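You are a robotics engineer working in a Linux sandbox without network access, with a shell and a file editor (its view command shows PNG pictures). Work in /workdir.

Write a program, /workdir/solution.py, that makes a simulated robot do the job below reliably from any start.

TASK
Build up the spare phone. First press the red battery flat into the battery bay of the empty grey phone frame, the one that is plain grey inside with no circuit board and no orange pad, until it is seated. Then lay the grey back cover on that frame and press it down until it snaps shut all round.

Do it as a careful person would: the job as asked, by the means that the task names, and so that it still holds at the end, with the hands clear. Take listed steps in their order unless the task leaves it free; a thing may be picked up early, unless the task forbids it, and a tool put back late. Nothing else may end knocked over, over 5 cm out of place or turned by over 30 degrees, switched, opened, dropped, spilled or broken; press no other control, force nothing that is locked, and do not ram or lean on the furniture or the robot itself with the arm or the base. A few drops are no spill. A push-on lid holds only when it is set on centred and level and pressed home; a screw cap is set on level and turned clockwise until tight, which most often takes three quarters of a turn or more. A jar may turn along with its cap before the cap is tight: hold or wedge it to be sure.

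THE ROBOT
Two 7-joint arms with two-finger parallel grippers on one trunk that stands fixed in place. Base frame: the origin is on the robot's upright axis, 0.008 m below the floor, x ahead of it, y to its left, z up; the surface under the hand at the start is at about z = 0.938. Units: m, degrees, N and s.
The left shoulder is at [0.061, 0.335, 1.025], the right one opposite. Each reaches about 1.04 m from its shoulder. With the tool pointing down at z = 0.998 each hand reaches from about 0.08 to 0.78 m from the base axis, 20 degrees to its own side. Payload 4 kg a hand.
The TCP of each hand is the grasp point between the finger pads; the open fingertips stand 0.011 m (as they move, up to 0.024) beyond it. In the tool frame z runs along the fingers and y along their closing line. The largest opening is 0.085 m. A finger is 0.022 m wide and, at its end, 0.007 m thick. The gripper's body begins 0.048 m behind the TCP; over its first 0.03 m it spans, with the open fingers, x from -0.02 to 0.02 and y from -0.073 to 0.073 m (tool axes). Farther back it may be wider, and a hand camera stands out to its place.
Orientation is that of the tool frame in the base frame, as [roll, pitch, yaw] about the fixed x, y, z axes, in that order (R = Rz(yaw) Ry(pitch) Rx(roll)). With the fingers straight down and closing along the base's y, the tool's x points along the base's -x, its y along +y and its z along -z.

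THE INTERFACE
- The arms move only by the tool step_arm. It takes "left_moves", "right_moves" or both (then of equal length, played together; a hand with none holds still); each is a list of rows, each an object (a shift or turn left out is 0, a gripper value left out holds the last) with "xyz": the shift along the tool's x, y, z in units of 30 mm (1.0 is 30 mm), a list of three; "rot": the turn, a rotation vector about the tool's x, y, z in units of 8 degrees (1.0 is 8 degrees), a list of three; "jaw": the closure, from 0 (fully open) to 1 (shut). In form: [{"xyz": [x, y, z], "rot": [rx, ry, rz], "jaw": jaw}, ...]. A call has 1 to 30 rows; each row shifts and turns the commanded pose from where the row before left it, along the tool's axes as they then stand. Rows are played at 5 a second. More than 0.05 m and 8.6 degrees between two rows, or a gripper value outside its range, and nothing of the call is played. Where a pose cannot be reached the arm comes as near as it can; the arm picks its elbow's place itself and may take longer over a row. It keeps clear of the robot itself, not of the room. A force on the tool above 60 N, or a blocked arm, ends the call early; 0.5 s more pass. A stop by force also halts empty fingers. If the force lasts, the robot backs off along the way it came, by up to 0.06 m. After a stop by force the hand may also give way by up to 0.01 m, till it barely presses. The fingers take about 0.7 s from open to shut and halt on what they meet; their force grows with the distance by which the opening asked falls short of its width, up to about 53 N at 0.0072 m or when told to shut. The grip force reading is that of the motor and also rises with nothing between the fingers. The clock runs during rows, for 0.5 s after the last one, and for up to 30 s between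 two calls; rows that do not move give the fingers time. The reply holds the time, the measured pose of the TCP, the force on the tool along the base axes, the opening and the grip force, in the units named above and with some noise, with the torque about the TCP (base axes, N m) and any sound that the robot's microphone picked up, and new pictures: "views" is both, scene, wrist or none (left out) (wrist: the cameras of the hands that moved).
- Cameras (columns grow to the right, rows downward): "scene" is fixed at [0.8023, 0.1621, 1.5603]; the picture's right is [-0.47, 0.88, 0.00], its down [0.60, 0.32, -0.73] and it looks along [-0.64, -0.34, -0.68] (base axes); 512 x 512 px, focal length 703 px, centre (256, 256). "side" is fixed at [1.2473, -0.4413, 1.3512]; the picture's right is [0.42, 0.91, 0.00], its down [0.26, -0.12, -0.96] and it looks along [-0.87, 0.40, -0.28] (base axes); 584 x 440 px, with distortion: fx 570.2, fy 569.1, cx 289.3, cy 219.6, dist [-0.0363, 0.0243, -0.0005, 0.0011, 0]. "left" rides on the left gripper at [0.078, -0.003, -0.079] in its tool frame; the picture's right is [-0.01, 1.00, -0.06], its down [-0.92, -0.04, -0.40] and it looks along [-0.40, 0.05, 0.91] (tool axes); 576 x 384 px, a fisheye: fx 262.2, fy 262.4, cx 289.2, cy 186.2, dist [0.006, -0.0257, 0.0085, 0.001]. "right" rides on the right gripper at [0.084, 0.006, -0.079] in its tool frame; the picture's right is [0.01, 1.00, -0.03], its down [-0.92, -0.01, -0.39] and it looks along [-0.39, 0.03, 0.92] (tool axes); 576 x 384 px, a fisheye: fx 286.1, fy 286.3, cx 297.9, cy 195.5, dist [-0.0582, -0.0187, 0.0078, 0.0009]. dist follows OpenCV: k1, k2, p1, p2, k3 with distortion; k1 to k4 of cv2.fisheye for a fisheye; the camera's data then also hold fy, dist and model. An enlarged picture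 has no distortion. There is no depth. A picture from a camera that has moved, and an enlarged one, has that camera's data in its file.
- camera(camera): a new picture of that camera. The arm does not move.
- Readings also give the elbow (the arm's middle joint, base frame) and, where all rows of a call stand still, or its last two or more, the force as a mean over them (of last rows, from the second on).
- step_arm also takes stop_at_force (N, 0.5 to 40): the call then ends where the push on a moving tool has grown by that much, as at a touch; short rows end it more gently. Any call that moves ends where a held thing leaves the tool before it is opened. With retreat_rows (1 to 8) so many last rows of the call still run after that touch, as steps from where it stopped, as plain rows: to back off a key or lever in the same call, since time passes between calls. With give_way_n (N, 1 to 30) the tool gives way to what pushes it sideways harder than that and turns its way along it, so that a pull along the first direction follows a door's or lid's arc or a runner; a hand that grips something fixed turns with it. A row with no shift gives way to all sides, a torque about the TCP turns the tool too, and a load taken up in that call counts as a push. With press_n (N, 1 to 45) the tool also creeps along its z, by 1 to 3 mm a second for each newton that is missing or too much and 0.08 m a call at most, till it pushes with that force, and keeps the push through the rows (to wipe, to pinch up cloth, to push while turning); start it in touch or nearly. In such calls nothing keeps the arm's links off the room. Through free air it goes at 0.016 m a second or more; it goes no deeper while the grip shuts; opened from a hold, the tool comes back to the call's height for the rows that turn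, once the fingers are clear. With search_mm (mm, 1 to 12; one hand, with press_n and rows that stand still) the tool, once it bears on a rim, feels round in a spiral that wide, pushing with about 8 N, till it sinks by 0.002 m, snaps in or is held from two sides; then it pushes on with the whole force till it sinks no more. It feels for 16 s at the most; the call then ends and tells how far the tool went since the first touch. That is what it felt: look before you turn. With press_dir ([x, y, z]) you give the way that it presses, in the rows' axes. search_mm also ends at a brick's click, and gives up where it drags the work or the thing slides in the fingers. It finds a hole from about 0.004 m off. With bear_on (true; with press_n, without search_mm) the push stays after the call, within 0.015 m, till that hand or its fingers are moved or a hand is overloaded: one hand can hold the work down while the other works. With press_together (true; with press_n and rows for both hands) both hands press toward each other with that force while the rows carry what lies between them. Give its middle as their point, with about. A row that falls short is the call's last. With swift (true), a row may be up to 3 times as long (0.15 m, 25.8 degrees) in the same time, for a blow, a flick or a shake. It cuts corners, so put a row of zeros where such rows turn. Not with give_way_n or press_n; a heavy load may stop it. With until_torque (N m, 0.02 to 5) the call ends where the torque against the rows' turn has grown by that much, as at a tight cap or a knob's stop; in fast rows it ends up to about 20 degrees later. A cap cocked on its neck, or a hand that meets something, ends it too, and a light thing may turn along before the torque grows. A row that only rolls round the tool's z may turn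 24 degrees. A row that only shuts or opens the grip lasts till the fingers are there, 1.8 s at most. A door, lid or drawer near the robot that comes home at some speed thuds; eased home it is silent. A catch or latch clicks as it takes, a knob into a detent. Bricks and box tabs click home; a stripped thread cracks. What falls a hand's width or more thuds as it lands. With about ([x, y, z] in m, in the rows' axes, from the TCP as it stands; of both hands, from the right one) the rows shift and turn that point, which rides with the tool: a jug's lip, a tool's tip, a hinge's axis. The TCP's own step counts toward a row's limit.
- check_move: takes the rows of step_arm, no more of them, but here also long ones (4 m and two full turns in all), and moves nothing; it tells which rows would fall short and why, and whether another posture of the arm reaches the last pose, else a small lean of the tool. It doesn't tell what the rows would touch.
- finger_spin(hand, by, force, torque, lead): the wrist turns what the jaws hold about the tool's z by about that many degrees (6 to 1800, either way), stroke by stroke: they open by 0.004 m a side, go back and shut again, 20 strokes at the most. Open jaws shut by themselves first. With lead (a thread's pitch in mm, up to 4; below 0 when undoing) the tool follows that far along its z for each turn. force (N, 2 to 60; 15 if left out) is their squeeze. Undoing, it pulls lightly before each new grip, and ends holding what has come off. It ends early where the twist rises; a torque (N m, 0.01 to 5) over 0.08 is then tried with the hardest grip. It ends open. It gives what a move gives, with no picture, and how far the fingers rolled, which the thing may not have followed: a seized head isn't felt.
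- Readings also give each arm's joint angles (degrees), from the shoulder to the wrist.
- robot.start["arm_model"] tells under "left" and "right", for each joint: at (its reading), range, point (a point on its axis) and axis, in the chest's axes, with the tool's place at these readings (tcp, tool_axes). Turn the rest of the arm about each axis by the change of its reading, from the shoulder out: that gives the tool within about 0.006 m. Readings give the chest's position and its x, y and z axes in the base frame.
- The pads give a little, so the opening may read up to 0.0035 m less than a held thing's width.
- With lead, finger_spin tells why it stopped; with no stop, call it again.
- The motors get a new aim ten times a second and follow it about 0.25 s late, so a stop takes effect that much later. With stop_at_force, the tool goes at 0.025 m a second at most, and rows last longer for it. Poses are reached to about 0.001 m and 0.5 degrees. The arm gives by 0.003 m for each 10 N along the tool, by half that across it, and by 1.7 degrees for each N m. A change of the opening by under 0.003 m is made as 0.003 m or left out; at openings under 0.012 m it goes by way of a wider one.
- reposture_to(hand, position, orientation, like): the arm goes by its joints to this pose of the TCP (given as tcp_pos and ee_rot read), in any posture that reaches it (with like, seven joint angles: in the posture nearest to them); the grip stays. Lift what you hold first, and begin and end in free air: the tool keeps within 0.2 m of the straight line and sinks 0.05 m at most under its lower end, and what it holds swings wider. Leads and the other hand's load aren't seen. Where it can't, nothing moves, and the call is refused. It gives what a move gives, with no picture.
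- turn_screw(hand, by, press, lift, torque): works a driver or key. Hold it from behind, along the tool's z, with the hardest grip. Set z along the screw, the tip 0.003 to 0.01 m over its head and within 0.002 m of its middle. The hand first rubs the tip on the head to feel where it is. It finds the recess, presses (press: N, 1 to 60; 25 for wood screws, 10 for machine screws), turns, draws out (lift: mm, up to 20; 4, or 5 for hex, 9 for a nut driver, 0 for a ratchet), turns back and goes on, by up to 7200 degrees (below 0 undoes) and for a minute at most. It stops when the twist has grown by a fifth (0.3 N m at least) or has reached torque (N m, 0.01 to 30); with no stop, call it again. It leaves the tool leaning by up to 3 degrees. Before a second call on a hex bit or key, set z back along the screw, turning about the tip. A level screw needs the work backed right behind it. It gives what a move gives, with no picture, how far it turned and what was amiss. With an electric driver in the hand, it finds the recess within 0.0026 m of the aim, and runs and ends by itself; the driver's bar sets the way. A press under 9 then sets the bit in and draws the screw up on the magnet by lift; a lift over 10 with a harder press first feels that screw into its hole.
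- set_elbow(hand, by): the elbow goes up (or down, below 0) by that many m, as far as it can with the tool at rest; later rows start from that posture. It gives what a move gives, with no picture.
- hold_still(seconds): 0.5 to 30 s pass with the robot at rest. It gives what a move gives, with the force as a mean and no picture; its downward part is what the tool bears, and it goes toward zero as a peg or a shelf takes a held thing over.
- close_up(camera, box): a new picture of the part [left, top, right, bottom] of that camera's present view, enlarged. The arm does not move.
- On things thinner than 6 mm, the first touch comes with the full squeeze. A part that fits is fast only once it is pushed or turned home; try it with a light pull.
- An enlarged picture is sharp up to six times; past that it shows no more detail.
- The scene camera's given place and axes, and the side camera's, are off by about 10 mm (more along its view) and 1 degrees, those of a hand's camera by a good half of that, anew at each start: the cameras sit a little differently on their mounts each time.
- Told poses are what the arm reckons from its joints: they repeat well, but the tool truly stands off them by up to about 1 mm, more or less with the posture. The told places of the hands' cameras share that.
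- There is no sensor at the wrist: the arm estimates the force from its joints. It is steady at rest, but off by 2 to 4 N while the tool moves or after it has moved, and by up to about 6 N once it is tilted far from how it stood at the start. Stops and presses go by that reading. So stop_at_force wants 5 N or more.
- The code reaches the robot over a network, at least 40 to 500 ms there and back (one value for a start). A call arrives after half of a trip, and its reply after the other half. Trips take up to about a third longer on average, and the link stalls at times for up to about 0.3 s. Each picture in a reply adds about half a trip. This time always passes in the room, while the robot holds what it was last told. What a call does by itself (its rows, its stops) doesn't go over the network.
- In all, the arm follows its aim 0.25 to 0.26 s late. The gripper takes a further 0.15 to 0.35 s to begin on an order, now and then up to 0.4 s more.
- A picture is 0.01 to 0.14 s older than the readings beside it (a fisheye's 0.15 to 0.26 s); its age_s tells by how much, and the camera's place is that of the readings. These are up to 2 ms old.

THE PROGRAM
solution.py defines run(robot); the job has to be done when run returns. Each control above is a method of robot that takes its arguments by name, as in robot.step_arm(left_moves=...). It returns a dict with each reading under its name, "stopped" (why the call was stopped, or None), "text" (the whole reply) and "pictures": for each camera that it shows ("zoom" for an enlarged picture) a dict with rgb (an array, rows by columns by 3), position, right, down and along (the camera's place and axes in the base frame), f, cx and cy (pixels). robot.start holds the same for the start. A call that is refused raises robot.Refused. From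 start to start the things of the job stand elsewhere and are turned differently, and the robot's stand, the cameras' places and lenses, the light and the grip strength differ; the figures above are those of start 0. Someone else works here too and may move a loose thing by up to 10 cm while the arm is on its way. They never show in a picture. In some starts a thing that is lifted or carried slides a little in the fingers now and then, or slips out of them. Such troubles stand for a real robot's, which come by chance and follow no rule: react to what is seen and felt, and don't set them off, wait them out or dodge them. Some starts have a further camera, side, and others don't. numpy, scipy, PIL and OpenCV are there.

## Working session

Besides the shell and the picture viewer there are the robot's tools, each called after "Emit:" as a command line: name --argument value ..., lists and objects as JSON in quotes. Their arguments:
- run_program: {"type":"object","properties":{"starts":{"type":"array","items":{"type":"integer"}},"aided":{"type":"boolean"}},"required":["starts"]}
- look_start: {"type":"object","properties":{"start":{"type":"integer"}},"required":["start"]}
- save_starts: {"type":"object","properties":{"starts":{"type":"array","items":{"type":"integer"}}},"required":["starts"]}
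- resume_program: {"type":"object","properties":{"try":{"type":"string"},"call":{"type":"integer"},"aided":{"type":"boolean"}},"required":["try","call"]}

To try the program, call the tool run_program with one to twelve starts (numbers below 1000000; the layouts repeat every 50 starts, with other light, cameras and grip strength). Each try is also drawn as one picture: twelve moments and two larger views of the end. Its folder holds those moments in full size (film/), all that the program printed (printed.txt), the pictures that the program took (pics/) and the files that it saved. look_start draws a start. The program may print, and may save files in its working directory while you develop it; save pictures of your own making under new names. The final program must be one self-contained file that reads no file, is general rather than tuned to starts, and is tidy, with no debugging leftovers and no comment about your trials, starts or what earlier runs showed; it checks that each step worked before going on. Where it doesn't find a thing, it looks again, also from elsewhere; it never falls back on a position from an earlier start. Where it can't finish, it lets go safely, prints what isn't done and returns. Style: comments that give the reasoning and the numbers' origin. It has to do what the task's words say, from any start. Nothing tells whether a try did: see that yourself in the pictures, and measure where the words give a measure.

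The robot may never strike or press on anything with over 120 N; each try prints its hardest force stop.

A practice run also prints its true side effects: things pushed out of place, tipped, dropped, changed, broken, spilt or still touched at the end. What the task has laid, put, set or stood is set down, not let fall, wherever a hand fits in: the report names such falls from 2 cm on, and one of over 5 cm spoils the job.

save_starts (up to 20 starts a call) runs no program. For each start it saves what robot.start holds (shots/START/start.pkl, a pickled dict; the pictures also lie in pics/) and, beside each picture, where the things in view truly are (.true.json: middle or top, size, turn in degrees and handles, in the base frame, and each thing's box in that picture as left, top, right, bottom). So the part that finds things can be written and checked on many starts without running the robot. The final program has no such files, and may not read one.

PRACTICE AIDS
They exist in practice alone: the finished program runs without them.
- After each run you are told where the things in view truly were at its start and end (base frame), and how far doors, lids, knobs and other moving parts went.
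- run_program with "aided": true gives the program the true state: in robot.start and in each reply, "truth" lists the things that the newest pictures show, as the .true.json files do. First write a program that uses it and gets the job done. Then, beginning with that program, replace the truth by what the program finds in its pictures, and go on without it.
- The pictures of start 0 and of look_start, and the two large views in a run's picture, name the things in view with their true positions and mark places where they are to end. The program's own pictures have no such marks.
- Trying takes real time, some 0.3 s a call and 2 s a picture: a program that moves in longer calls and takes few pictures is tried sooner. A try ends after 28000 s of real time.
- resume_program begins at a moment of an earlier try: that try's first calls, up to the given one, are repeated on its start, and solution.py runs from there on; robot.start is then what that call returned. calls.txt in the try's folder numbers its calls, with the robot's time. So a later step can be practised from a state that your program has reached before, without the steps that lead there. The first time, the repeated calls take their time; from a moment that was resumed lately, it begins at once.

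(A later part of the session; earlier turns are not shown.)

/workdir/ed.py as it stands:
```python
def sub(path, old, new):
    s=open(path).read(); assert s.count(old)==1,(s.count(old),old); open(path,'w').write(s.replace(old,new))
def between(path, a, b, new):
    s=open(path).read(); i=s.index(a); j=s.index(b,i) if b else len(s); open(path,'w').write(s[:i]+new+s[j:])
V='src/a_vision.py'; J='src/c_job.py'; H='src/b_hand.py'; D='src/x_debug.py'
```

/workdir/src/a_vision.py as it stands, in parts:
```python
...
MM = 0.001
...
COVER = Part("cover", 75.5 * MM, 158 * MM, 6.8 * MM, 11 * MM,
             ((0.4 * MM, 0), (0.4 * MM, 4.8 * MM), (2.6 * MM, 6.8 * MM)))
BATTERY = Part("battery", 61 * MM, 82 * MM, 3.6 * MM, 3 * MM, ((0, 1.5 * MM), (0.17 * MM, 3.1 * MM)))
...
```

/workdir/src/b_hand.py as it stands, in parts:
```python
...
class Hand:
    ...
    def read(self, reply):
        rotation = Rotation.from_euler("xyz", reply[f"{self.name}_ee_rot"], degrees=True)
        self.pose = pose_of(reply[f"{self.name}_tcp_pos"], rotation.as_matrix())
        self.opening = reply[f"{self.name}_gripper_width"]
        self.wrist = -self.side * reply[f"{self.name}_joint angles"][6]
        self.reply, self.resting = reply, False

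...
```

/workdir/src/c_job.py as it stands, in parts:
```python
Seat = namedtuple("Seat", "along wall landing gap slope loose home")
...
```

```bash
cd /workdir && cat src/c_job.py
```

```text
Seat = namedtuple("Seat", "along wall landing gap slope loose home")
SEATS = {BATTERY: Seat(-20 * MM, 3.4 * MM, (1.5 * MM, 6.6 * MM), 3.5 * MM, 2 * MM, 7.8 * MM, 6.3 * MM),
         COVER: Seat(0.0, 4.8 * MM, (0.7 * MM, 2.6 * MM), 10 * MM, 3 * MM, 9.7 * MM, 7.8 * MM)}
BAY = Part("bay", 65 * MM, 86 * MM, 0, 0, ())
FINGERTIPS = Part("fingertips", 22 * MM, 22 * MM, 0, 0, ())
PLAY, SQUEEZE = 7 * MM, 3.3 * MM
LEAST_HOLD = 1.2 * MM
FINGER_ROOM = (11.5 * MM, 15 * MM)
GRASP_OFFSETS = np.arange(-30, 31, 3) * MM
LOW, HIGH = 14 * MM, 27 * MM
VANTAGES = [(0.45, 0.15), (0.55, 0.15), (0.37, 0.15), (0.48, 0.30)]
CALIBRATION_STANDS = [(-125, 20, 55, 105), (-40, 35, -55, 75), (40, 20, -55, 95), (125, 35, 55, 75),
                      (80, 40, 0, 110), (-80, 40, 0, 110)]
PARKED = (0.45, 0.47)
NEARBY = 0.13
MOST_FAILURES, MOST_SLIPS = 16, 40

DOUBT_UNCALIBRATED = (10, 10, 10, 2, 2, 5)
DOUBT_FRAME = (10, 10, 1.5, 0.3, 0.3, 5)
DOUBT_LOOSE = (10, 10, 4, 2, 4, 5)
DOUBT_HELD = (1, 3, 1, 2, 0.4, 1)


def corner_gap(part, pose, other):
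    """How far, seen from above, the part's corners lie apart in two poses, at the most."""
    corners = [[x * part.width / 2, y * part.length / 2, 0] for x in (-1, 1) for y in (-1, 1)]
    return float(np.abs(apply(inverse(other) @ pose, corners) - corners)[:, :2].max())


def hindrance(part, pose, obstacles):
    """How high above the part's underside the obstacles would hold the fingers up, for each grasp offset."""
    x, y, z = apply(inverse(pose), obstacles).T
    gap = np.abs(x) - part.width / 2
    height = z * (gap > 0) * np.interp(gap, FINGER_ROOM, (1, 0))
    return np.array([height[np.abs(y - offset) < 13 * MM].max(initial=0) for offset in GRASP_OFFSETS])


class Job:
    def __init__(self, robot):
        self.robot = robot
        self.hands = [Hand(robot, "left"), Hand(robot, "right")]
        self.hand, self.facing = self.hands[0], 90
        self.to_do = [BATTERY, COVER]
        self.places, self.map = {}, None

    def seat(self, part):
        return self.places[FRAME] @ shift(y=SEATS[part].along)

    def on_frame(self, part):
        if part not in self.places or FRAME not in self.places:
            return False
        footprint = grid(self.places[part], part.width / 2, part.length / 2, 1 * MM)
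        return covers(FRAME, self.places[FRAME], footprint, -2 * MM).any()

    def sight(self, hand, part, guess):
        doubt = DOUBT_UNCALIBRATED
        if hand.calibrated:
            guess, doubt = hand.level(guess), DOUBT_FRAME if part is FRAME else DOUBT_LOOSE
        return recognise(hand.zoom(part, guess, 18 * MM), part, guess, doubt)

    def search(self, view, part, around, radius):
        """Goes through the part-sized outlines in a wide picture and looks closely at each."""
        hand = view.hand
        around, tried = lying(*around[:2, 3], hand.table, 0), []
        for guess in rough_places(view, part, around, radius, np.arange(0, 180, 3), 2.5 * MM,
                                  6 * MM if hand.calibrated else 20 * MM, count=6):
            if len(tried) == 6 or any(distance(guess, other) < 20 * MM for other in tried):
                continue
            tried.append(guess)
            if min(other.stretch(guess) for other in self.hands) > REACH + 0.03:
                continue
            if foreign_share(view, part, guess) > MOST_FOREIGN[part] + 0.25:
                continue
            fit = self.sight(hand, part, guess)
            familiar = part in self.places and distance(guess, self.places[part]) < 60 * MM
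            if fit and (part is not COVER or familiar or hole_detail(fit.view, fit.pose) < 0.12):
                return fit
        return None

    def survey(self):
        wanted, found = [FRAME, *self.to_do], {}
        for vantage in VANTAGES:
            for hand in sorted(self.hands, key=lambda hand: hand.pose[1, 3] * hand.side):
                hand.stand_by(*vantage)
            views = [hand.look() for hand in self.hands]
            for part in wanted:
                for view in views[::-1] if part is COVER else views:
                    if part not in found:
                        fit = self.search(view, part, shift(x=0.12) @ view.camera, 0.27)
                        if fit:
                            found[part] = self.places[part] = fit.pose
            if vantage == VANTAGES[0]:
                overview = views
            if all(part in found for part in self.to_do) and (FRAME in found or self.on_frame(wanted[1])):
                break
        self.map = TableMap(overview, self.places,
                            np.median([place[2, 3] for place in found.values()] or TABLE))
        for part in wanted[:2]:
            if part not in self.places:
                raise Trouble(f"the {part.name} is nowhere to be seen")

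    def look_for(self, part):
        """Looks for the part from where the hand stands: where it last lay, or else near that."""
        fit = (self.sight(self.hand, part, self.places[part])
               or self.search(self.hand.look(), part, self.places[part], NEARBY))
        if fit:
            self.places[part] = fit.pose
        return fit

    def find(self, part):
        fit = self.look_for(part)
        if not fit:
            raise Trouble(f"the {part.name} is no longer where it was")
        return fit

    def inspect(self, part):
        """Measures the part from right above, following it if it has been moved."""
        hand = self.hand
        for _ in range(3):
            place = self.places[part]
            above = over(hand.level(place), self.facing, 40 * MM, WIDE_OPEN) @ shift(x=-22 * MM)
            hand.move(hand.within_reach(above), WIDE_OPEN)
            fit = self.find(part)
            if corner_gap(part, fit.pose, place) < 15 * MM:
                return fit
        raise Trouble(f"the {part.name} keeps moving")

    def free_place(self, part, near, margin, hands):
        """The nearest place in the hands' reach where the part would lie on bare table."""
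        shifts = grid(np.eye(4), 0.24, 0.24, 8 * MM).reshape(-1, 3)
        for offset in sorted(shifts, key=np.linalg.norm):
            place = shift(*offset) @ self.hand.level(near)
            if (all(hand.stretch(place) < REACH - 0.03 for hand in hands)
                    and self.map.bare_share(part, place, margin) == 1):
                return place
        raise Trouble(f"there is no free place for the {part.name}")

    def feel_table(self, near):
        """How much higher than thought the table is, by a touch on a bare spot."""
        hand = self.hand
        spot = self.free_place(FINGERTIPS, near, 22 * MM, [hand])
        yaw = hand.bearing(spot) + hand.winding(hand.pose)
        hand.move(over(lying(*spot[:3, 3], yaw), 0, 45 * MM, 0.0), 0.0)
        hand.rise(-23 * MM)
        height = hand.touch()
        hand.rise(45 * MM)
        return height

    def calibrate(self, part):
        hand, fits = self.hand, {}
        for stand in CALIBRATION_STANDS + CALIBRATION_STANDS[::-1]:
            if len(fits) == 5 or stand in fits:
                continue
            winding, back, aside, height = stand
            place = self.places[part]
            above = down(*place[:2, 3], place[2, 3] + height * MM, hand.bearing(place) + winding * hand.side)
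            hand.move(hand.within_reach(above @ shift(-back * MM, aside * MM)), WIDE_OPEN)
            fit = self.look_for(part)
            if fit and distance(fit.pose, place) < 25 * MM:
                fits[stand] = fit
            elif fit:
                fits.clear()
        if len(fits) < 4:
            raise Trouble(f"the {part.name} was not seen from enough sides to check the camera")
        place = self.places[part]
        hand.table = place[2, 3]
        hand.table += min(self.feel_table(place @ shift(x=aside)) for aside in (-0.1, 0.1))
        mount, place, worst = solve_mount(list(fits.values()), hand.table)
        if worst > 0.2 * MM:
            mount, place, worst = min((solve_mount(rest, hand.table)
                                       for rest in combinations(fits.values(), len(fits) - 1)),
                                      key=lambda solution: solution[2])
        if worst > 0.3 * MM:
            raise Trouble(f"the views of the {part.name} do not agree")
        hand.mount, hand.calibrated, self.places[part] = mount, True, place

    def choose(self, *places):
        """The hand, and the way round, that serves these places with most ease; None if none can."""
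        options = []
        bound = self.hand.calibrated and self.on_frame(self.to_do[0])
        for hand in [self.hand] if bound else self.hands:
            stretch = max(hand.stretch(place) for place in places)
            for facing in (90, -90):
                winding = max(abs(hand.winding(place @ turn(facing))) for place in places)
                cost = (max(stretch, 0.55) + max(stretch - 0.63, 0) + 0.004 * max(winding - 150, 0)
                        + 0.0001 * winding - hand.calibrated * (0.1 if hand is self.hand else 0.08))
                if stretch < REACH or len(places) == 1:
                    options.append((cost, hand, facing))
        return min(options, key=lambda option: option[0])[1:] if options else None

    def call_up(self, choice, target):
        """Gets the other hand out of the way, and this one's camera calibrated on the target."""
        self.hand, self.facing = choice
        for other in self.hands:
            if other is not self.hand and other.pose[1, 3] * other.side < PARKED[1] - 0.02:
                other.stand_by(*PARKED)
        if not self.hand.calibrated:
            self.calibrate(target)

    def surroundings(self, part, fit):
        """Points on the foreign things that a fit's picture shows beside the part."""
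        area = (self.hand.level(fit.pose), part.width / 2 + 22 * MM, 45 * MM, 1 * MM)
        things = grid(*area)[clutter(fit.view, *area)[0]] + [0, 0, FRAME.height]
        for own in {FRAME, *self.to_do} & self.places.keys():
            things = things[~covers(own, self.places[own], things, 9 * MM)]
        return things

    def other_tops(self, part):
        """Points on the tops of the job's other parts; the bay is no obstacle while it is empty."""
        tops = [np.empty((0, 3))]
        for other in {FRAME, *self.to_do} & self.places.keys() - {part}:
            place = self.hand.level(self.places[other], other.height)
            top = grid(place, other.width / 2, other.length / 2, 1 * MM).reshape(-1, 3)
            tops.append(top[~covers(BAY, self.seat(part), top, 0.0)] if part is BATTERY else top)
        return np.vstack(tops)

    def straddle(self, part, grasp):
        """Lowers the open fingers round the part, and tells how high on it they met the ground."""
        hand, opening = self.hand, part.width + PLAY
        hand.move(over(grasp, self.facing, 26 * MM, opening), opening)
        hand.move(over(grasp, self.facing, 20 * MM, opening))
        return hand.touch() + hand.table - grasp[2, 3]

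    def pick(self, part, hindrance_ahead=0.0):
        hand = self.hand
        fit = self.inspect(part)
        propped = self.on_frame(part) or fit.pose[2, 3] > hand.table + 2 * MM
        place = fit.pose if propped else hand.level(fit.pose)
        obstacles = np.vstack([self.surroundings(part, fit), self.other_tops(part)])
        cost = np.abs(GRASP_OFFSETS) / 8 + 10 * hindrance(part, place, obstacles) + 2 * hindrance_ahead
        grasp = place @ shift(y=GRASP_OFFSETS[cost.argmin()])
        ground = self.straddle(part, grasp)
        if ground < SEATS[part].wall - LEAST_HOLD:
            tips = max(ground, 0.5 * MM) if propped else ground + 0.5 * MM
            hold = over(grasp, self.facing, tips, part.width)
            hand.rise(hold[2, 3] - hand.pose[2, 3])
            hand.set_opening(part.width - SQUEEZE)
            if hand.grips(part):
                hand.load = Load(part, inverse(hold) @ shift(z=0.0 if propped else ground) @ place, place)
                hand.snapped = False
                return hand.rise(LOW - 4 * MM * propped)
            hand.rise(2 * MM)
            hand.set_opening(part.width + PLAY)
        if part is BATTERY and corner_gap(part, place, self.seat(part)) < 16 * MM:
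            self.sweep_into_bay()
        else:
            self.shove(part, place, obstacles)
        hand.rise(25 * MM)
        raise Displaced(f"the {part.name} had to be pushed to a better place")

    def sweep_into_bay(self):
        """Slides a battery that lies half in its bay the rest of the way, with the inside of a finger."""
        hand, place, bay = self.hand, self.hand.level(self.places[BATTERY]), self.hand.level(self.seat(BATTERY))
        aside, along = (inverse(bay) @ place)[:2, 3]
        self.straddle(BATTERY, place)
        hand.rise(FRAME.height + 0.8 * MM - hand.tip_height)
        hand.move(over(bay @ shift(-np.sign(aside) * (PLAY / 2 + MM), along), self.facing, FRAME.height + 0.8 * MM,
                       hand.opening), step=3 * MM)

    def shove(self, part, place, obstacles):
        """Pushes the part by one edge, the shortest free way to where the fingers can get round it."""
        hand, options = self.hand, []
        obstacles = np.vstack([obstacles, self.map.things + [0, 0, 20 * MM]])
        high = obstacles[(apply(inverse(place), obstacles)[:, 2] > 2 * MM) & ~covers(part, place, obstacles, 0.0)]
        least_bare = self.map.bare_share(part, place, 0.0) - 0.3
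        for way in np.array([(0, 1, 0), (0, -1, 0), (1, 0, 0), (-1, 0, 0)]):
            edge = place @ shift(*-way * [part.width / 2, part.length / 2, 0])
            behind, floor = hand.level(edge) @ shift(*-way * 15 * MM), hand.table
            for stroke in np.arange(0, 125, 5) * MM:
                travel = hand.level(place)[:3, :3] @ way * stroke
                finger, goal = shift(*travel) @ behind, shift(*travel) @ place
                floor = obstacles[covers(FINGERTIPS, finger, obstacles, 1 * MM), 2].max(initial=floor)
                if (floor > edge[2, 3] + 2 * MM or covers(part, goal, high, -8 * MM).any()
                        or max(hand.stretch(finger), hand.stretch(goal)) > REACH
                        or self.map.bare_share(part, goal, 0.0) < least_bare):
                    break
                roomy = hindrance(part, goal, obstacles)[1:-1].min() < 0.5 * MM
                if stroke > 12 * MM:
                    options.append((stroke if roomy else 1 - stroke, behind, floor, goal,
                                    travel * (1 + 6 * MM / stroke)))
        if not options:
            raise Trouble(f"the {part.name} is hemmed in")
        _, behind, floor, goal, travel = min(options, key=lambda option: option[0])
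        hand.rise(max(floor - hand.table - self.feel(behind), 0.0) + 0.8 * MM)
        self.places[part] = goal
        hand.move(shift(*travel) @ hand.pose, step=5 * MM)

    def carry(self, place):
        """Takes the load to just above a place."""
        hand = self.hand
        part, in_tool, _ = hand.load
        to_tool = inverse(in_tool)
        way = [pose @ in_tool for pose in hand.way_to(hand.level(place, LOW) @ to_tool)]
        height = HIGH if self.map.things_under(part, way, 8 * MM) else LOW
        if way[0][2, 3] < hand.table + height - 3 * MM:
            hand.move(hand.level(way[0], height) @ to_tool)
        hand.move(hand.level(place, height) @ to_tool)

    def check_load(self):
        """Measures how the load sits in the fingers, as it may have slid."""
        hand = self.hand
        part, in_tool, _ = hand.load
        view = hand.zoom(part, hand.pose @ in_tool, 12 * MM)
        fit = recognise(view, part, view.tool @ in_tool, DOUBT_HELD)
        if not fit:
            hand.play(SETTLE)
            raise Trouble(f"the {part.name} does not sit properly in the fingers")
        hand.load = hand.load._replace(in_tool=inverse(view.tool) @ fit.pose)

    def lower(self, place, tolerance):
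        """Lowers the load on to a place, and tells how high above the table it came to rest."""
        hand = self.hand
        part, in_tool, _ = hand.load
        for height in np.linspace(11, 7.5, 6) * MM:
            error = inverse(hand.level(place)) @ hand.pose @ in_tool
            kept = 0.4 * (np.linalg.norm(error[:2, 3]) < 1 * MM)
            aim = hand.level(place, height) @ lying(*kept * error[:2, 3], 0, kept * yaw_of(error))
            hand.move(aim @ inverse(in_tool))
            if corner_gap(part, hand.pose @ in_tool, hand.level(place)) < tolerance:
                break
        hand.touch()
        return (hand.pose @ in_tool)[2, 3] - hand.table

    def release(self):
        hand = self.hand
        part, in_tool, _ = hand.load
        self.places[part], hand.load = hand.pose @ in_tool, None
        hand.set_opening(part.width + PLAY)
        hand.rise(30 * MM)

    def set_down(self, place):
        self.carry(place)
        self.lower(place, 3 * MM)
        self.release()

    def look_past_load(self):
        """Holds the load over bare table beside the frame, and measures both from there."""
        hand, frame = self.hand, self.places[FRAME]
        part, in_tool, _ = hand.load
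        aside = part.width / 2 + FRAME.width / 2 + 28 * MM
        places = [frame @ shift(x, y * MM) for x in (-aside, aside) for y in range(-90, 91, 15)]
        beside = max((place for place in places if 0 < (in_tool @ inverse(place) @ frame)[0, 3] < 60 * MM),
                     key=lambda place: self.map.bare_share(part, place, 10 * MM)
                     - max(hand.stretch(place) - REACH + 0.02, 0) * 20
                     - distance(place, hand.pose) / 3 - distance(place, frame) * 3)
        self.carry(hand.within_reach(beside))
        self.check_load()
        self.find(FRAME)

    def lay(self, part):
        hand = self.hand
        lowest, highest = SEATS[part].landing
        for spread in (0, 0.6 * MM, 1.2 * MM):
            self.look_past_load()
            self.carry(self.seat(part))
            for x, y in [(0, 0), (0, 1), (0, -1), (1, 0), (-1, 0)][:5 if spread else 2]:
                height = self.lower(self.seat(part) @ shift(x * spread, y * spread),
                                    0.35 * MM if part is COVER else 0.8 * MM)
                if (height > lowest and min(height, hand.tip_height) < highest) or hand.snapped:
                    return self.release()
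                if height <= lowest:
                    break
                hand.rise(10 * MM - height)
            hand.rise(5 * MM)
        raise Blocked(f"the {part.name} does not go down into place")

    def hover(self, place):
        """Brings the shut fingers to just above a place."""
        hand = self.hand
        clear = 22 * MM if hand.opening > 5 * MM else 13 * MM
        if hand.tip_height < clear - 2 * MM:
            hand.rise(clear - hand.tip_height)
        if hand.opening > 5 * MM:
            hand.move(over(hand.level(place), self.facing, clear, 0.0))
            hand.set_opening(0.0)
        hand.move(over(hand.level(place), self.facing, 15 * MM, 0.0))

    def feel(self, place):
        """The height of whatever lies at a place, by a light touch of the shut fingers."""
        self.hover(place)
        return self.hand.touch()

    def rests_in_seat(self, part):
        place = self.inspect(part).pose
        frame = self.sight(self.hand, FRAME, self.places[FRAME])
        if frame:
            self.places[FRAME] = frame.pose
        slope = (np.abs(place[2, :2]) * [part.width, part.length]).max()
        if corner_gap(part, place, self.seat(part)) > SEATS[part].gap or slope > SEATS[part].slope:
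            return False
        if 4.4 * MM < self.feel(place) < SEATS[part].loose:
            return True
        self.hand.rise(25 * MM)
        return False

    def press(self, part):
        hand, home = self.hand, SEATS[part].home
        for along in (0, -0.28, 0.28):
            spot = self.places[part] @ shift(y=along * part.length)
            height = self.feel(spot) if along else np.inf
            for force in (20, 36, 45):
                if height > home or not hand.snapped:
                    hand.push(force)
                    height = self.feel(spot)
            if not 4.4 * MM < height < home + 0.4 * MM * hand.snapped:
                raise Jammed(f"the {part.name} does not snap home")
        hand.rise(25 * MM)
        if part is COVER and not hand.snapped:
            hand.move(shift(z=0.12) @ hand.within_reach(hand.pose, 0.55), WIDE_OPEN)
            if self.look_for(FRAME):
                raise Trouble("the cover lies beside the frame")

    def check_frame(self, part, blocked):
        """Measures the frame and tells what beside it would hinder the fingers; if they were blocked, makes room."""
        fit = self.inspect(FRAME)
        things = self.surroundings(FRAME, fit)
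        ahead = hindrance(part, self.seat(part), things)
        if blocked and ahead.min() > 1 * MM:
            self.shove(FRAME, self.hand.level(fit.pose), np.vstack([things, self.other_tops(FRAME)]))
            raise Trouble("the frame had to be pushed clear of what lies beside it")
        return ahead

    def install(self, part, last_trouble):
        if not self.choose(self.places[part], self.seat(part)):
            self.call_up(self.choose(self.places[part]), part)
            self.pick(part)
            self.set_down(self.free_place(part, self.places[part], 16 * MM, self.hands))
        self.call_up(self.choose(self.places[part], self.seat(part)) or self.choose(self.seat(part)), FRAME)
        stacked = self.on_frame(part)
        if isinstance(last_trouble, Jammed) or not (stacked and self.rests_in_seat(part)):
            self.pick(part, 0.0 if stacked else self.check_frame(part, isinstance(last_trouble, Blocked)))
            self.lay(part)
            if not self.rests_in_seat(part):
                raise Trouble(f"the {part.name} lies askew on the frame")
        self.press(part)

    def let_go(self):
        hand = self.hand
        if hand.load and hand.grips(hand.load.part):
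            self.set_down(self.free_place(hand.load.part, hand.load.origin, 16 * MM, [hand]))
        elif hand.load:
            self.release()

    def complete(self, part):
        trouble, failures, slips = None, 0, 0
        while failures < MOST_FAILURES and slips < MOST_SLIPS:
            try:
                self.let_go()
                if isinstance(trouble, Displaced):
                    self.inspect(part)
                elif trouble or part not in self.places:
                    self.survey()
                self.install(part, trouble)
                return True
            except (Trouble, self.robot.Refused) as error:
                print(f"Looking again: {error}.")
                trouble = error
                if isinstance(error, Slipped):
                    slips += 1
                    continue
                failures += 1
                if failures % 4 == 0 and not self.on_frame(part):
                    self.hand.calibrated = False
        return False

    def withdraw(self):
        """Sets down whatever is still held and takes both hands clear."""
        for step in (self.let_go, *(partial(hand.stand_by, *PARKED) for hand in self.hands)):
            try:
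                step()
            except (Trouble, self.robot.Refused) as error:
                print(f"While taking the hands clear: {error}.")


def run(robot):
    job = Job(robot)
    while job.to_do and job.complete(job.to_do[0]):
        print(f"The {job.to_do.pop(0).name} is pressed home.")
    for part in job.to_do:
        print(f"Not done: the {part.name} is not pressed home.")
    job.withdraw()
```

```bash
cd /workdir && cat t26.py && python3 t26.py 2>&1 | tail -70; cat tr.sh; ls runs | tail -20
```

```text
exec(open('lg.py').read().split("if __name")[0])
import os
for n in sorted(os.listdir('runs')):
    if n<'018': continue
    L=pickle.load(open(f'runs/{n}/log.pkl','rb')); fr=None; last=-9
    for i,e in enumerate(L):
        if e['pose'] is None or not e['cal'] or e['pic']['position'][2]>1.2: continue
        if e['part']=='frame': fr=e['pose']
        elif e['part']=='battery' and not e['load'] and fr is not None:
            d=six(inverse(fr@shift(y=-.02))@e['pose'])
            if np.abs(d[:2]).max()<5 and e['t']-last>8: print(n,i,'%.0f'%e['t'],d); last=e['t']
018_start12 11 83 [ 0.22 -0.67  4.38 -0.03  0.31  0.98]
018_start2 17 116 [-1.19  0.31  3.98  0.4   0.07 -0.06]
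018_start3 24 147 [-0.47 -0.04  4.07  0.29  0.25  0.1 ]
019_start0 13 98 [-0.65  0.32  3.92  0.71 -0.08  0.45]
019_start12 11 81 [-0.03  0.99  4.62 -0.08  0.27  0.68]
019_start4 27 200 [ 0.04 -0.14  4.45 -0.06  0.12 -0.1 ]
020_start0 11 92 [ 0.01 -0.15  3.71  0.87 -0.25 -0.21]
021_start6 37 262 [ 0.6  -0.18  4.06 -0.75 -0.7   2.47]
022_start14 32 219 [-0.16 -0.69  4.13  0.54  2.7  -0.04]
022_start14 36 236 [-0.36 -0.53  4.05  0.18  0.1   0.2 ]
022_start7 28 197 [-0.13  0.49  4.14 -0.27 -0.51  2.02]
022_start8 46 279 [-0.08  0.95  3.63 -0.45  0.46 -0.16]
023_start10 33 215 [-0.28  0.21  3.93 -1.01  0.15  0.07]
023_start13 60 359 [ 0.11  2.64  4.39 -0.46 -0.5   0.66]
024_start11 35 245 [-0.84 -1.73  4.04 -0.22  0.11 -0.26]
024_start13 45 300 [ 0.71 -1.1   4.37  0.19  0.52  0.98]
024_start15 34 266 [-0.12  0.07  4.39 -0.36 -0.31  0.26]
024_start16 34 234 [ 0.37 -0.25  4.01  0.1  -0.32  0.69]
024_start9 62 422 [-0.07 -0.03  4.65 -0.04 -0.48  0.58]
025_start18 17 161 [ 2.35 -3.68  6.07  0.56  0.9  -3.04]
025_start18 32 261 [-4.79  0.18  3.9   0.29  3.52  2.05]
025_start18 33 283 [ 1.25 -1.34  4.78  0.9   0.83  0.28]
025_start19 52 386 [-0.16  0.15  4.38 -0.21 -0.19  0.22]
025_start59 26 241 [ 2.25  1.44  4.33 -0.19  0.09 -0.72]
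025_start62 25 216 [-4.59 -0.61  4.3   0.56  2.74  1.1 ]
025_start62 29 252 [ 1.05 -0.12  4.16  0.24  0.09 -0.13]
025_start67 30 252 [ 0.16  0.57  4.36  0.19  0.24 -0.36]
026_start50 18 148 [-0.02  0.25  3.91 -1.57 -0.03 -0.39]
026_start50 31 177 [ 0.14  0.5   3.72 -1.52 -0.01 -0.41]
026_start50 34 209 [ 0.62  0.31  3.92 -1.53  0.3  -0.68]
026_start50 38 243 [ 1.24  0.72  3.91 -1.48  0.49 -0.76]
026_start50 42 279 [ 0.11  1.83  4.41 -1.   -0.26  2.55]
026_start50 46 312 [ 0.31  2.29  3.89 -1.6   0.13  1.12]
026_start50 50 347 [ 0.57  2.49  3.88 -1.59  0.29  0.25]
026_start50 54 381 [-0.13  3.04  3.83 -1.49  0.22  0.78]
026_start51 13 99 [-0.78 -0.73  3.94 -0.13 -0.11  0.16]
026_start52 12 94 [-0.09  0.41  4.15  0.25  0.49  0.43]
026_start53 13 104 [-0.16 -0.18  4.87 -0.13  0.08  0.12]
026_start54 12 96 [-0.58 -0.36  3.94  0.66 -0.18  0.04]
026_start55 20 129 [ 0.37  1.03  3.65 -1.24 -0.68 -0.59]
026_start56 22 186 [ 0.4   1.38  4.1  -1.59 -0.11 -0.39]
026_start56 27 209 [-0.02  0.91  4.38 -1.56 -0.03 -0.41]
026_start56 33 248 [-0.1   0.97  4.27 -1.67 -0.16  0.35]
026_start56 34 278 [ 2.32  2.27  4.1  -1.23 -0.03  0.27]
026_start57 12 99 [ 1.14 -1.32  6.67 -1.46  0.04 -0.24]
026_start57 17 120 [ 0.22  0.43  3.95 -0.24 -0.11 -0.34]
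# usage: tr.sh run from to
grep -v -E "aim err|> (carry|call_up|release|lay|look_past)|not recognised" runs/$1/dbg.txt | grep -v -E "^ *[0-9.]+ +#.*\[\]$" | awk -v a=${2:-0} -v b=${3:-99999} '$1>=a && $1<=b' | sed -E 's/sight +(left|right) ([a-z]+) \[[^]]*\]/see \1 \2/' | cut -c1-170
023_start9
024_start11
024_start13
024_start15
024_start16
024_start17
024_start9
025_start18
025_start19
025_start59
025_start62
025_start67
026_start50
026_start51
026_start52
026_start53
026_start54
026_start55
026_start56
026_start57
```

```bash
cd /workdir && cat t18.py; cat lg.py; cat lg2.py
```

```text
exec(open('lg.py').read().split("if __name__")[0])
from multiprocessing import Pool
def one(n):
    log,T,H=load(n); out=[]
    for e in log:
        if e['tag']=='cand':
            w,t=who(T,e['guess'])
            for part in (FRAME,COVER):
                f=recognise(e['view'],part,e['guess'],(10,10,10,2,2,5))
                if f or w==part.name.upper():
                    out.append('%d %s %-6s as %s '%(n,e['hand'][0],w,part.name)+('None' if not f else '%.2f yawerr %.1f sign %.1f/%.1f foreign %.3f hole %.2f'%(f.support,wrap(yaw_of(f.pose)-t['yaw']) if t else 0,top_end_sign(f.view,part,f.pose),top_end_sign(f.view,part,f.pose@turn(180)),foreign_share(f.view,f.pose),hole_brightness(f.view,f.pose))))
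    return out
if __name__=='__main__':
    L=sum(Pool(4).map(one,STARTS),[])
    for l in sorted(L,key=lambda l:(l.split()[4],l.split()[2])): print(l)
exec(open('dat.py').read())
from collections import namedtuple
Load=namedtuple('Load','part in_tool origin')
PARTS={p.name:p for p in (FRAME,COVER,BATTERY)}
def tilt_of(pose): return float(np.degrees(np.arccos(min(abs(pose[2, 2]), 1.0))))
def ps(p): return 'None' if p is None else '[%.2f %.2f %.2f y%.2f t%.2f]'%(*p[:3,3]*1e3,yaw_of(p),tilt_of(p))
def six(d): return np.concatenate([d[:3,3]*1e3,np.degrees(Rotation.from_matrix(d[:3,:3]).as_rotvec())])
def rlog(name):
    L=pickle.load(open(f'runs/{name}/log.pkl','rb'))
    for e in L:
        h=FH(e['hand'],e['cit']); h.mount=e['mount']; h.calibrated=e['cal']; h.opening=e['opening']; h.side=1 if e['hand']=='left' else -1
        h.load=e['load'] and Load(PARTS[e['load'][0]],e['load'][1],None)
        e['view']=View(e['pic'],h); e['P']=PARTS[e['part']]
    return L
def show(e):
    f=recognise(e['view'],e['P'],e['guess'],*e['doubts'])
    if f is None:
        f=fit_part(e['view'],e['P'],e['guess'],*e['doubts'],2.5*MM)
        print('  unrecognised; plain fit',f.support,ps(f.pose),[top_end_sign(e['view'],e['P'],f.pose@turn(a)) for a in (0,180)],foreign_share(e['view'],e['P'],f.pose))
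    return draw(e['view'],[(e['P'],f)])
if __name__=='__main__':
    L=rlog(sys.argv[1])
    if len(sys.argv)==2:
        for i,e in enumerate(L): print(i,'%.1f'%e['t'],e['hand'],e['part'],e['doubts'],ps(e['guess']),ps(e['pose']))
    else:
        mont([show(L[int(i)]) for i in sys.argv[2:]],'/tmp/m.png')
exec(open('lg.py').read().split("if __name__")[0])
ims=[]
for a in sys.argv[1:]:
    if '_' in a: L=rlog(a)
    else: print(a,end=' '); ims.append(show(L[int(a)]))
mont(ims,'/tmp/m.png')
```

```bash
cd /workdir && python3 - <<'E'
exec(open('ed.py').read())
sub(J,'''Seat = namedtuple("Seat", "along wall landing gap slope loose home")
SEATS = {BATTERY: Seat(-20 * MM, 3.4 * MM, (1.5 * MM, 6.6 * MM), 3.5 * MM, 2 * MM, 7.8 * MM, 6.3 * MM),
         COVER: Seat(0.0, 4.8 * MM, (0.7 * MM, 2.6 * MM), 10 * MM, 3 * MM, 9.7 * MM, 7.8 * MM)}''',
'''Seat = namedtuple("Seat", "along wall landing gap loose home")
SEATS = {BATTERY: Seat(-20 * MM, 3.4 * MM, (1.5 * MM, 6.6 * MM), 4 * MM, 7.8 * MM, 6.3 * MM),
         COVER: Seat(0.0, 4.8 * MM, (0.7 * MM, 2.6 * MM), 10 * MM, 9.7 * MM, 7.8 * MM)}''')
sub(J,"or slope > SEATS[part].slope:","or slope > 3 * MM:")
E
sh build.sh src/x_debug.py; cat dat.py; sh tr.sh 026_start50 130 260
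```

```text
import glob, pickle, sys, time
exec(open('src/a_vision.py').read())
from mont import mont
np.set_printoptions(precision=2,suppress=True,linewidth=170)
class FH:
    load=None
    def __init__(s,name,cit): s.name=name; s.camera_in_tool=cit; s.mount=np.eye(4); s.opening=0.0852; s.calibrated=False
def load(n):
    log,T=pickle.load(open(glob.glob(f'runs/0[01][90]_start{n}/log.pkl')[0],'rb'))
    H={}
    for e in log:
        h=H.setdefault(e['hand'],FH(e['hand'],e['cit'])); e['view']=View(e['pic'],h)
    return log,T,H
STARTS=[1,2,3,4,6,8,9,10,12,14,16,17]
NAMES={'spare phone frame':'FRAME','grey back cover':'COVER','red phone battery':'BAT','customer phone':'cust','black phone under repair':'repair','phone middle frame':'middle'}
def who(T,p):
    d={k:np.hypot(*(p[:2,3]-t['centre'][:2])) for k,t in T.items() if k in NAMES}
    k=min(d,key=d.get); return (NAMES[k],T[k]) if d[k]<0.03 else ('-',None)
def draw(view,fits):
    im=np.ascontiguousarray(view.lens['rgb']).copy()
    for part,f in fits:
        pose=f.pose if hasattr(f,'pose') else f
        P=apply(pose,outline(part)[0]+[0,0,0.8*part.height]); sh=view.shows(P)
        if hasattr(f,'edges') and len(f.edges.points):
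            good=np.abs(misses(f.edges,inverse(view.camera)@pose))*f.edges.weights<0.3e-3
            for uv,g in zip(to_pixels(view.lens,f.edges.rays),good): cv2.circle(im,tuple(int(round(a)) for a in uv),1,(0,255,0) if g else (255,0,255),-1)
            P=P[~sh]; sh=sh[~sh]
        for uv,s in zip(to_pixels(view.lens,apply(inverse(view.camera),P)),sh): cv2.circle(im,tuple(int(round(a)) for a in uv),0 if s else 1,(255,0,0) if s else (0,128,255),-1)
    return im
 135.4 check_load change [ 0.2   0.63 -0.1 ] [-0.77  0.08  0.51]
 135.4 see left frame -> Fit(1.00 [503.06 -44.80 937.88 y-96.22 t0.04])
 141.8       landed -0.51 0.42 5.48 yaw -0.18
 141.8 lower  [483.18 -42.63 937.89 y-96.22 t0.04] 0.80 -> 5.48
 147.9 see left battery -> Fit(0.92 [483.44 -42.64 941.80 y-96.61 t1.59])
 147.9 see left frame -> None
 147.9 rests_in_seat  battery -> False
 147.9 PRINT Looking again: the battery lies askew on the frame.
 147.9 > survey 
 159.8 see left frame -> None
 159.8 see left frame -> None
 159.8 see left frame -> None
 159.8 see left frame -> None
 159.8 see left frame -> None
 159.8 see right frame -> None
 159.8 see right frame -> None
 159.8 see right frame -> None
 159.8 see right frame -> None
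 159.8 see left battery -> Fit(0.99 [482.68 -42.67 942.32 y-96.64 t0.23])
 159.8 see right cover -> Fit(1.00 [439.20 -195.94 946.18 y-174.68 t0.56])
 176.6 see left battery -> Fit(0.94 [483.67 -42.82 941.61 y-96.62 t1.55])
 176.6 see left frame -> None
 176.6 rests_in_seat  battery -> False
 176.6 > pick  battery 0.00
 179.5 see left battery -> Fit(0.94 [483.46 -42.80 941.73 y-96.61 t1.56])
 179.5 hindrance [1 1 1 1 2 2 2 2 2 2 2 2 2 2 2 2 3 3 3 3 3]
 187.1 touch 5.75
 190.6 closed 57.9 tips 6.35
 195.1 > sweep_into_bay 
 201.8 touch 5.55
 206.2 PRINT Looking again: the battery had to be pushed to a better place.
 208.6 see left battery -> Fit(0.99 [483.43 -43.28 941.81 y-96.90 t1.57])
 211.2 see left battery -> Fit(0.98 [483.81 -43.22 941.96 y-96.91 t1.56])
 211.2 see left frame -> None
 211.2 rests_in_seat  battery -> False
 211.2 > pick  battery 0.00
 214.3 see left battery -> Fit(1.00 [483.80 -43.32 941.78 y-96.90 t1.61])
 214.3 hindrance [1 1 1 2 2 2 2 2 2 2 2 2 2 2 2 3 3 3 3 3 3]
 222.0 touch 5.85
 225.3 closed 58.2 tips 6.30
 229.9 > sweep_into_bay 
 236.5 touch 5.55
 240.8 PRINT Looking again: the battery had to be pushed to a better place.
 243.1 see left battery -> Fit(0.95 [483.76 -43.94 941.80 y-96.98 t1.57])
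 245.8 see left battery -> Fit(0.97 [483.79 -44.01 941.83 y-96.97 t1.57])
 245.8 see left frame -> None
 245.8 rests_in_seat  battery -> False
 245.8 > pick  battery 0.00
 248.7 see left battery -> Fit(0.95 [483.93 -44.05 941.84 y-96.95 t1.67])
 248.7 hindrance [1 1 2 2 2 2 2 2 2 2 2 2 2 2 3 3 3 3 3 3 3]
 256.6 touch 5.65
 259.9 closed 58.2 tips 6.50
```

```bash
cd /workdir && python3 lg.py 026_start50 | sed -n 17,36p; python3 lg2.py 026_start50 17 19 20 32; for s in 51 52 53 54 55 56 57; do echo $s; grep -c "frame.*-> None" runs/026_start$s/dbg.txt; done
```

```text
16 135.4 left battery ((1, 3, 1, 2, 0.4, 1),) [497.52 50.61 951.97 y-95.83 t0.04] [498.13 50.35 951.87 y-95.32 t0.81]
17 135.4 left frame ((10, 10, 1.5, 0.3, 0.3, 5),) [502.65 -44.80 937.80 y-96.22 t0.00] [503.06 -44.80 937.88 y-96.22 t0.04]
18 147.9 left battery ((10, 10, 4, 2, 4, 5),) [483.65 -42.17 937.80 y-96.39 t0.00] [483.44 -42.64 941.80 y-96.61 t1.59]
19 147.9 left frame ((10, 10, 1.5, 0.3, 0.3, 5),) [503.06 -44.80 937.80 y-96.22 t0.00] None
20 159.8 left frame ((10, 10, 1.5, 0.3, 0.3, 5),) [502.45 -45.22 937.80 y84.00 t0.00] None
21 159.8 left frame ((10, 10, 1.5, 0.3, 0.3, 5),) [452.45 -40.22 937.80 y84.00 t0.00] None
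22 159.8 left frame ((10, 10, 1.5, 0.3, 0.3, 5),) [619.95 -120.22 937.80 y144.00 t0.00] None
23 159.8 left frame ((10, 10, 1.5, 0.3, 0.3, 5),) [559.95 -50.22 937.80 y84.00 t0.00] None
24 159.8 left frame ((10, 10, 1.5, 0.3, 0.3, 5),) [242.45 202.28 937.80 y87.00 t0.00] None
25 159.8 right frame ((10, 10, 10, 2, 2, 5),) [438.30 -196.40 951.94 y6.00 t0.00] None
26 159.8 right frame ((10, 10, 10, 2, 2, 5),) [490.80 -48.90 951.94 y84.00 t0.00] None
27 159.8 right frame ((10, 10, 10, 2, 2, 5),) [448.30 -73.90 924.06 y174.00 t0.00] None
28 159.8 right frame ((10, 10, 10, 2, 2, 5),) [590.80 -356.40 951.94 y177.00 t0.00] None
29 159.8 left battery ((10, 10, 4, 2, 4, 5),) [484.95 -45.22 937.80 y84.00 t0.00] [482.68 -42.67 942.32 y-96.64 t0.23]
30 159.8 right cover ((10, 10, 10, 2, 2, 5),) [440.80 -196.40 938.00 y6.00 t0.00] [439.20 -195.94 946.18 y-174.68 t0.56]
31 176.6 left battery ((10, 10, 4, 2, 4, 5),) [482.68 -42.67 937.80 y-96.64 t0.00] [483.67 -42.82 941.61 y-96.62 t1.55]
32 176.6 left frame ((10, 10, 1.5, 0.3, 0.3, 5),) [503.06 -44.80 937.80 y-96.22 t0.00] None
33 179.5 left battery ((10, 10, 4, 2, 4, 5),) [483.67 -42.82 937.80 y-96.62 t0.00] [483.46 -42.80 941.73 y-96.61 t1.56]
34 208.6 left battery ((10, 10, 4, 2, 4, 5),) [483.46 -42.80 937.80 y-96.61 t0.00] [483.43 -43.28 941.81 y-96.90 t1.57]
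35 211.2 left battery ((10, 10, 4, 2, 4, 5),) [483.43 -43.28 937.80 y-96.90 t0.00] [483.81 -43.22 941.96 y-96.91 t1.56]
17 19   unrecognised; plain fit 1.0 [502.80 -44.44 937.88 y-96.31 t0.06] [5.1802754402160645, 0.0] 0.09607147228001468
20   unrecognised; plain fit 1.0 [504.91 -45.11 937.86 y83.68 t0.08] [1.3558295369148254, 7.109491229057312] 0.06847244826784468
32   unrecognised; plain fit 1.0 [503.04 -44.61 937.69 y-96.30 t0.06] [5.105528235435486, 0.0] 0.09630266552020636
51
1
52
1
53
2
54
2
55
1
56
2
57
1
```

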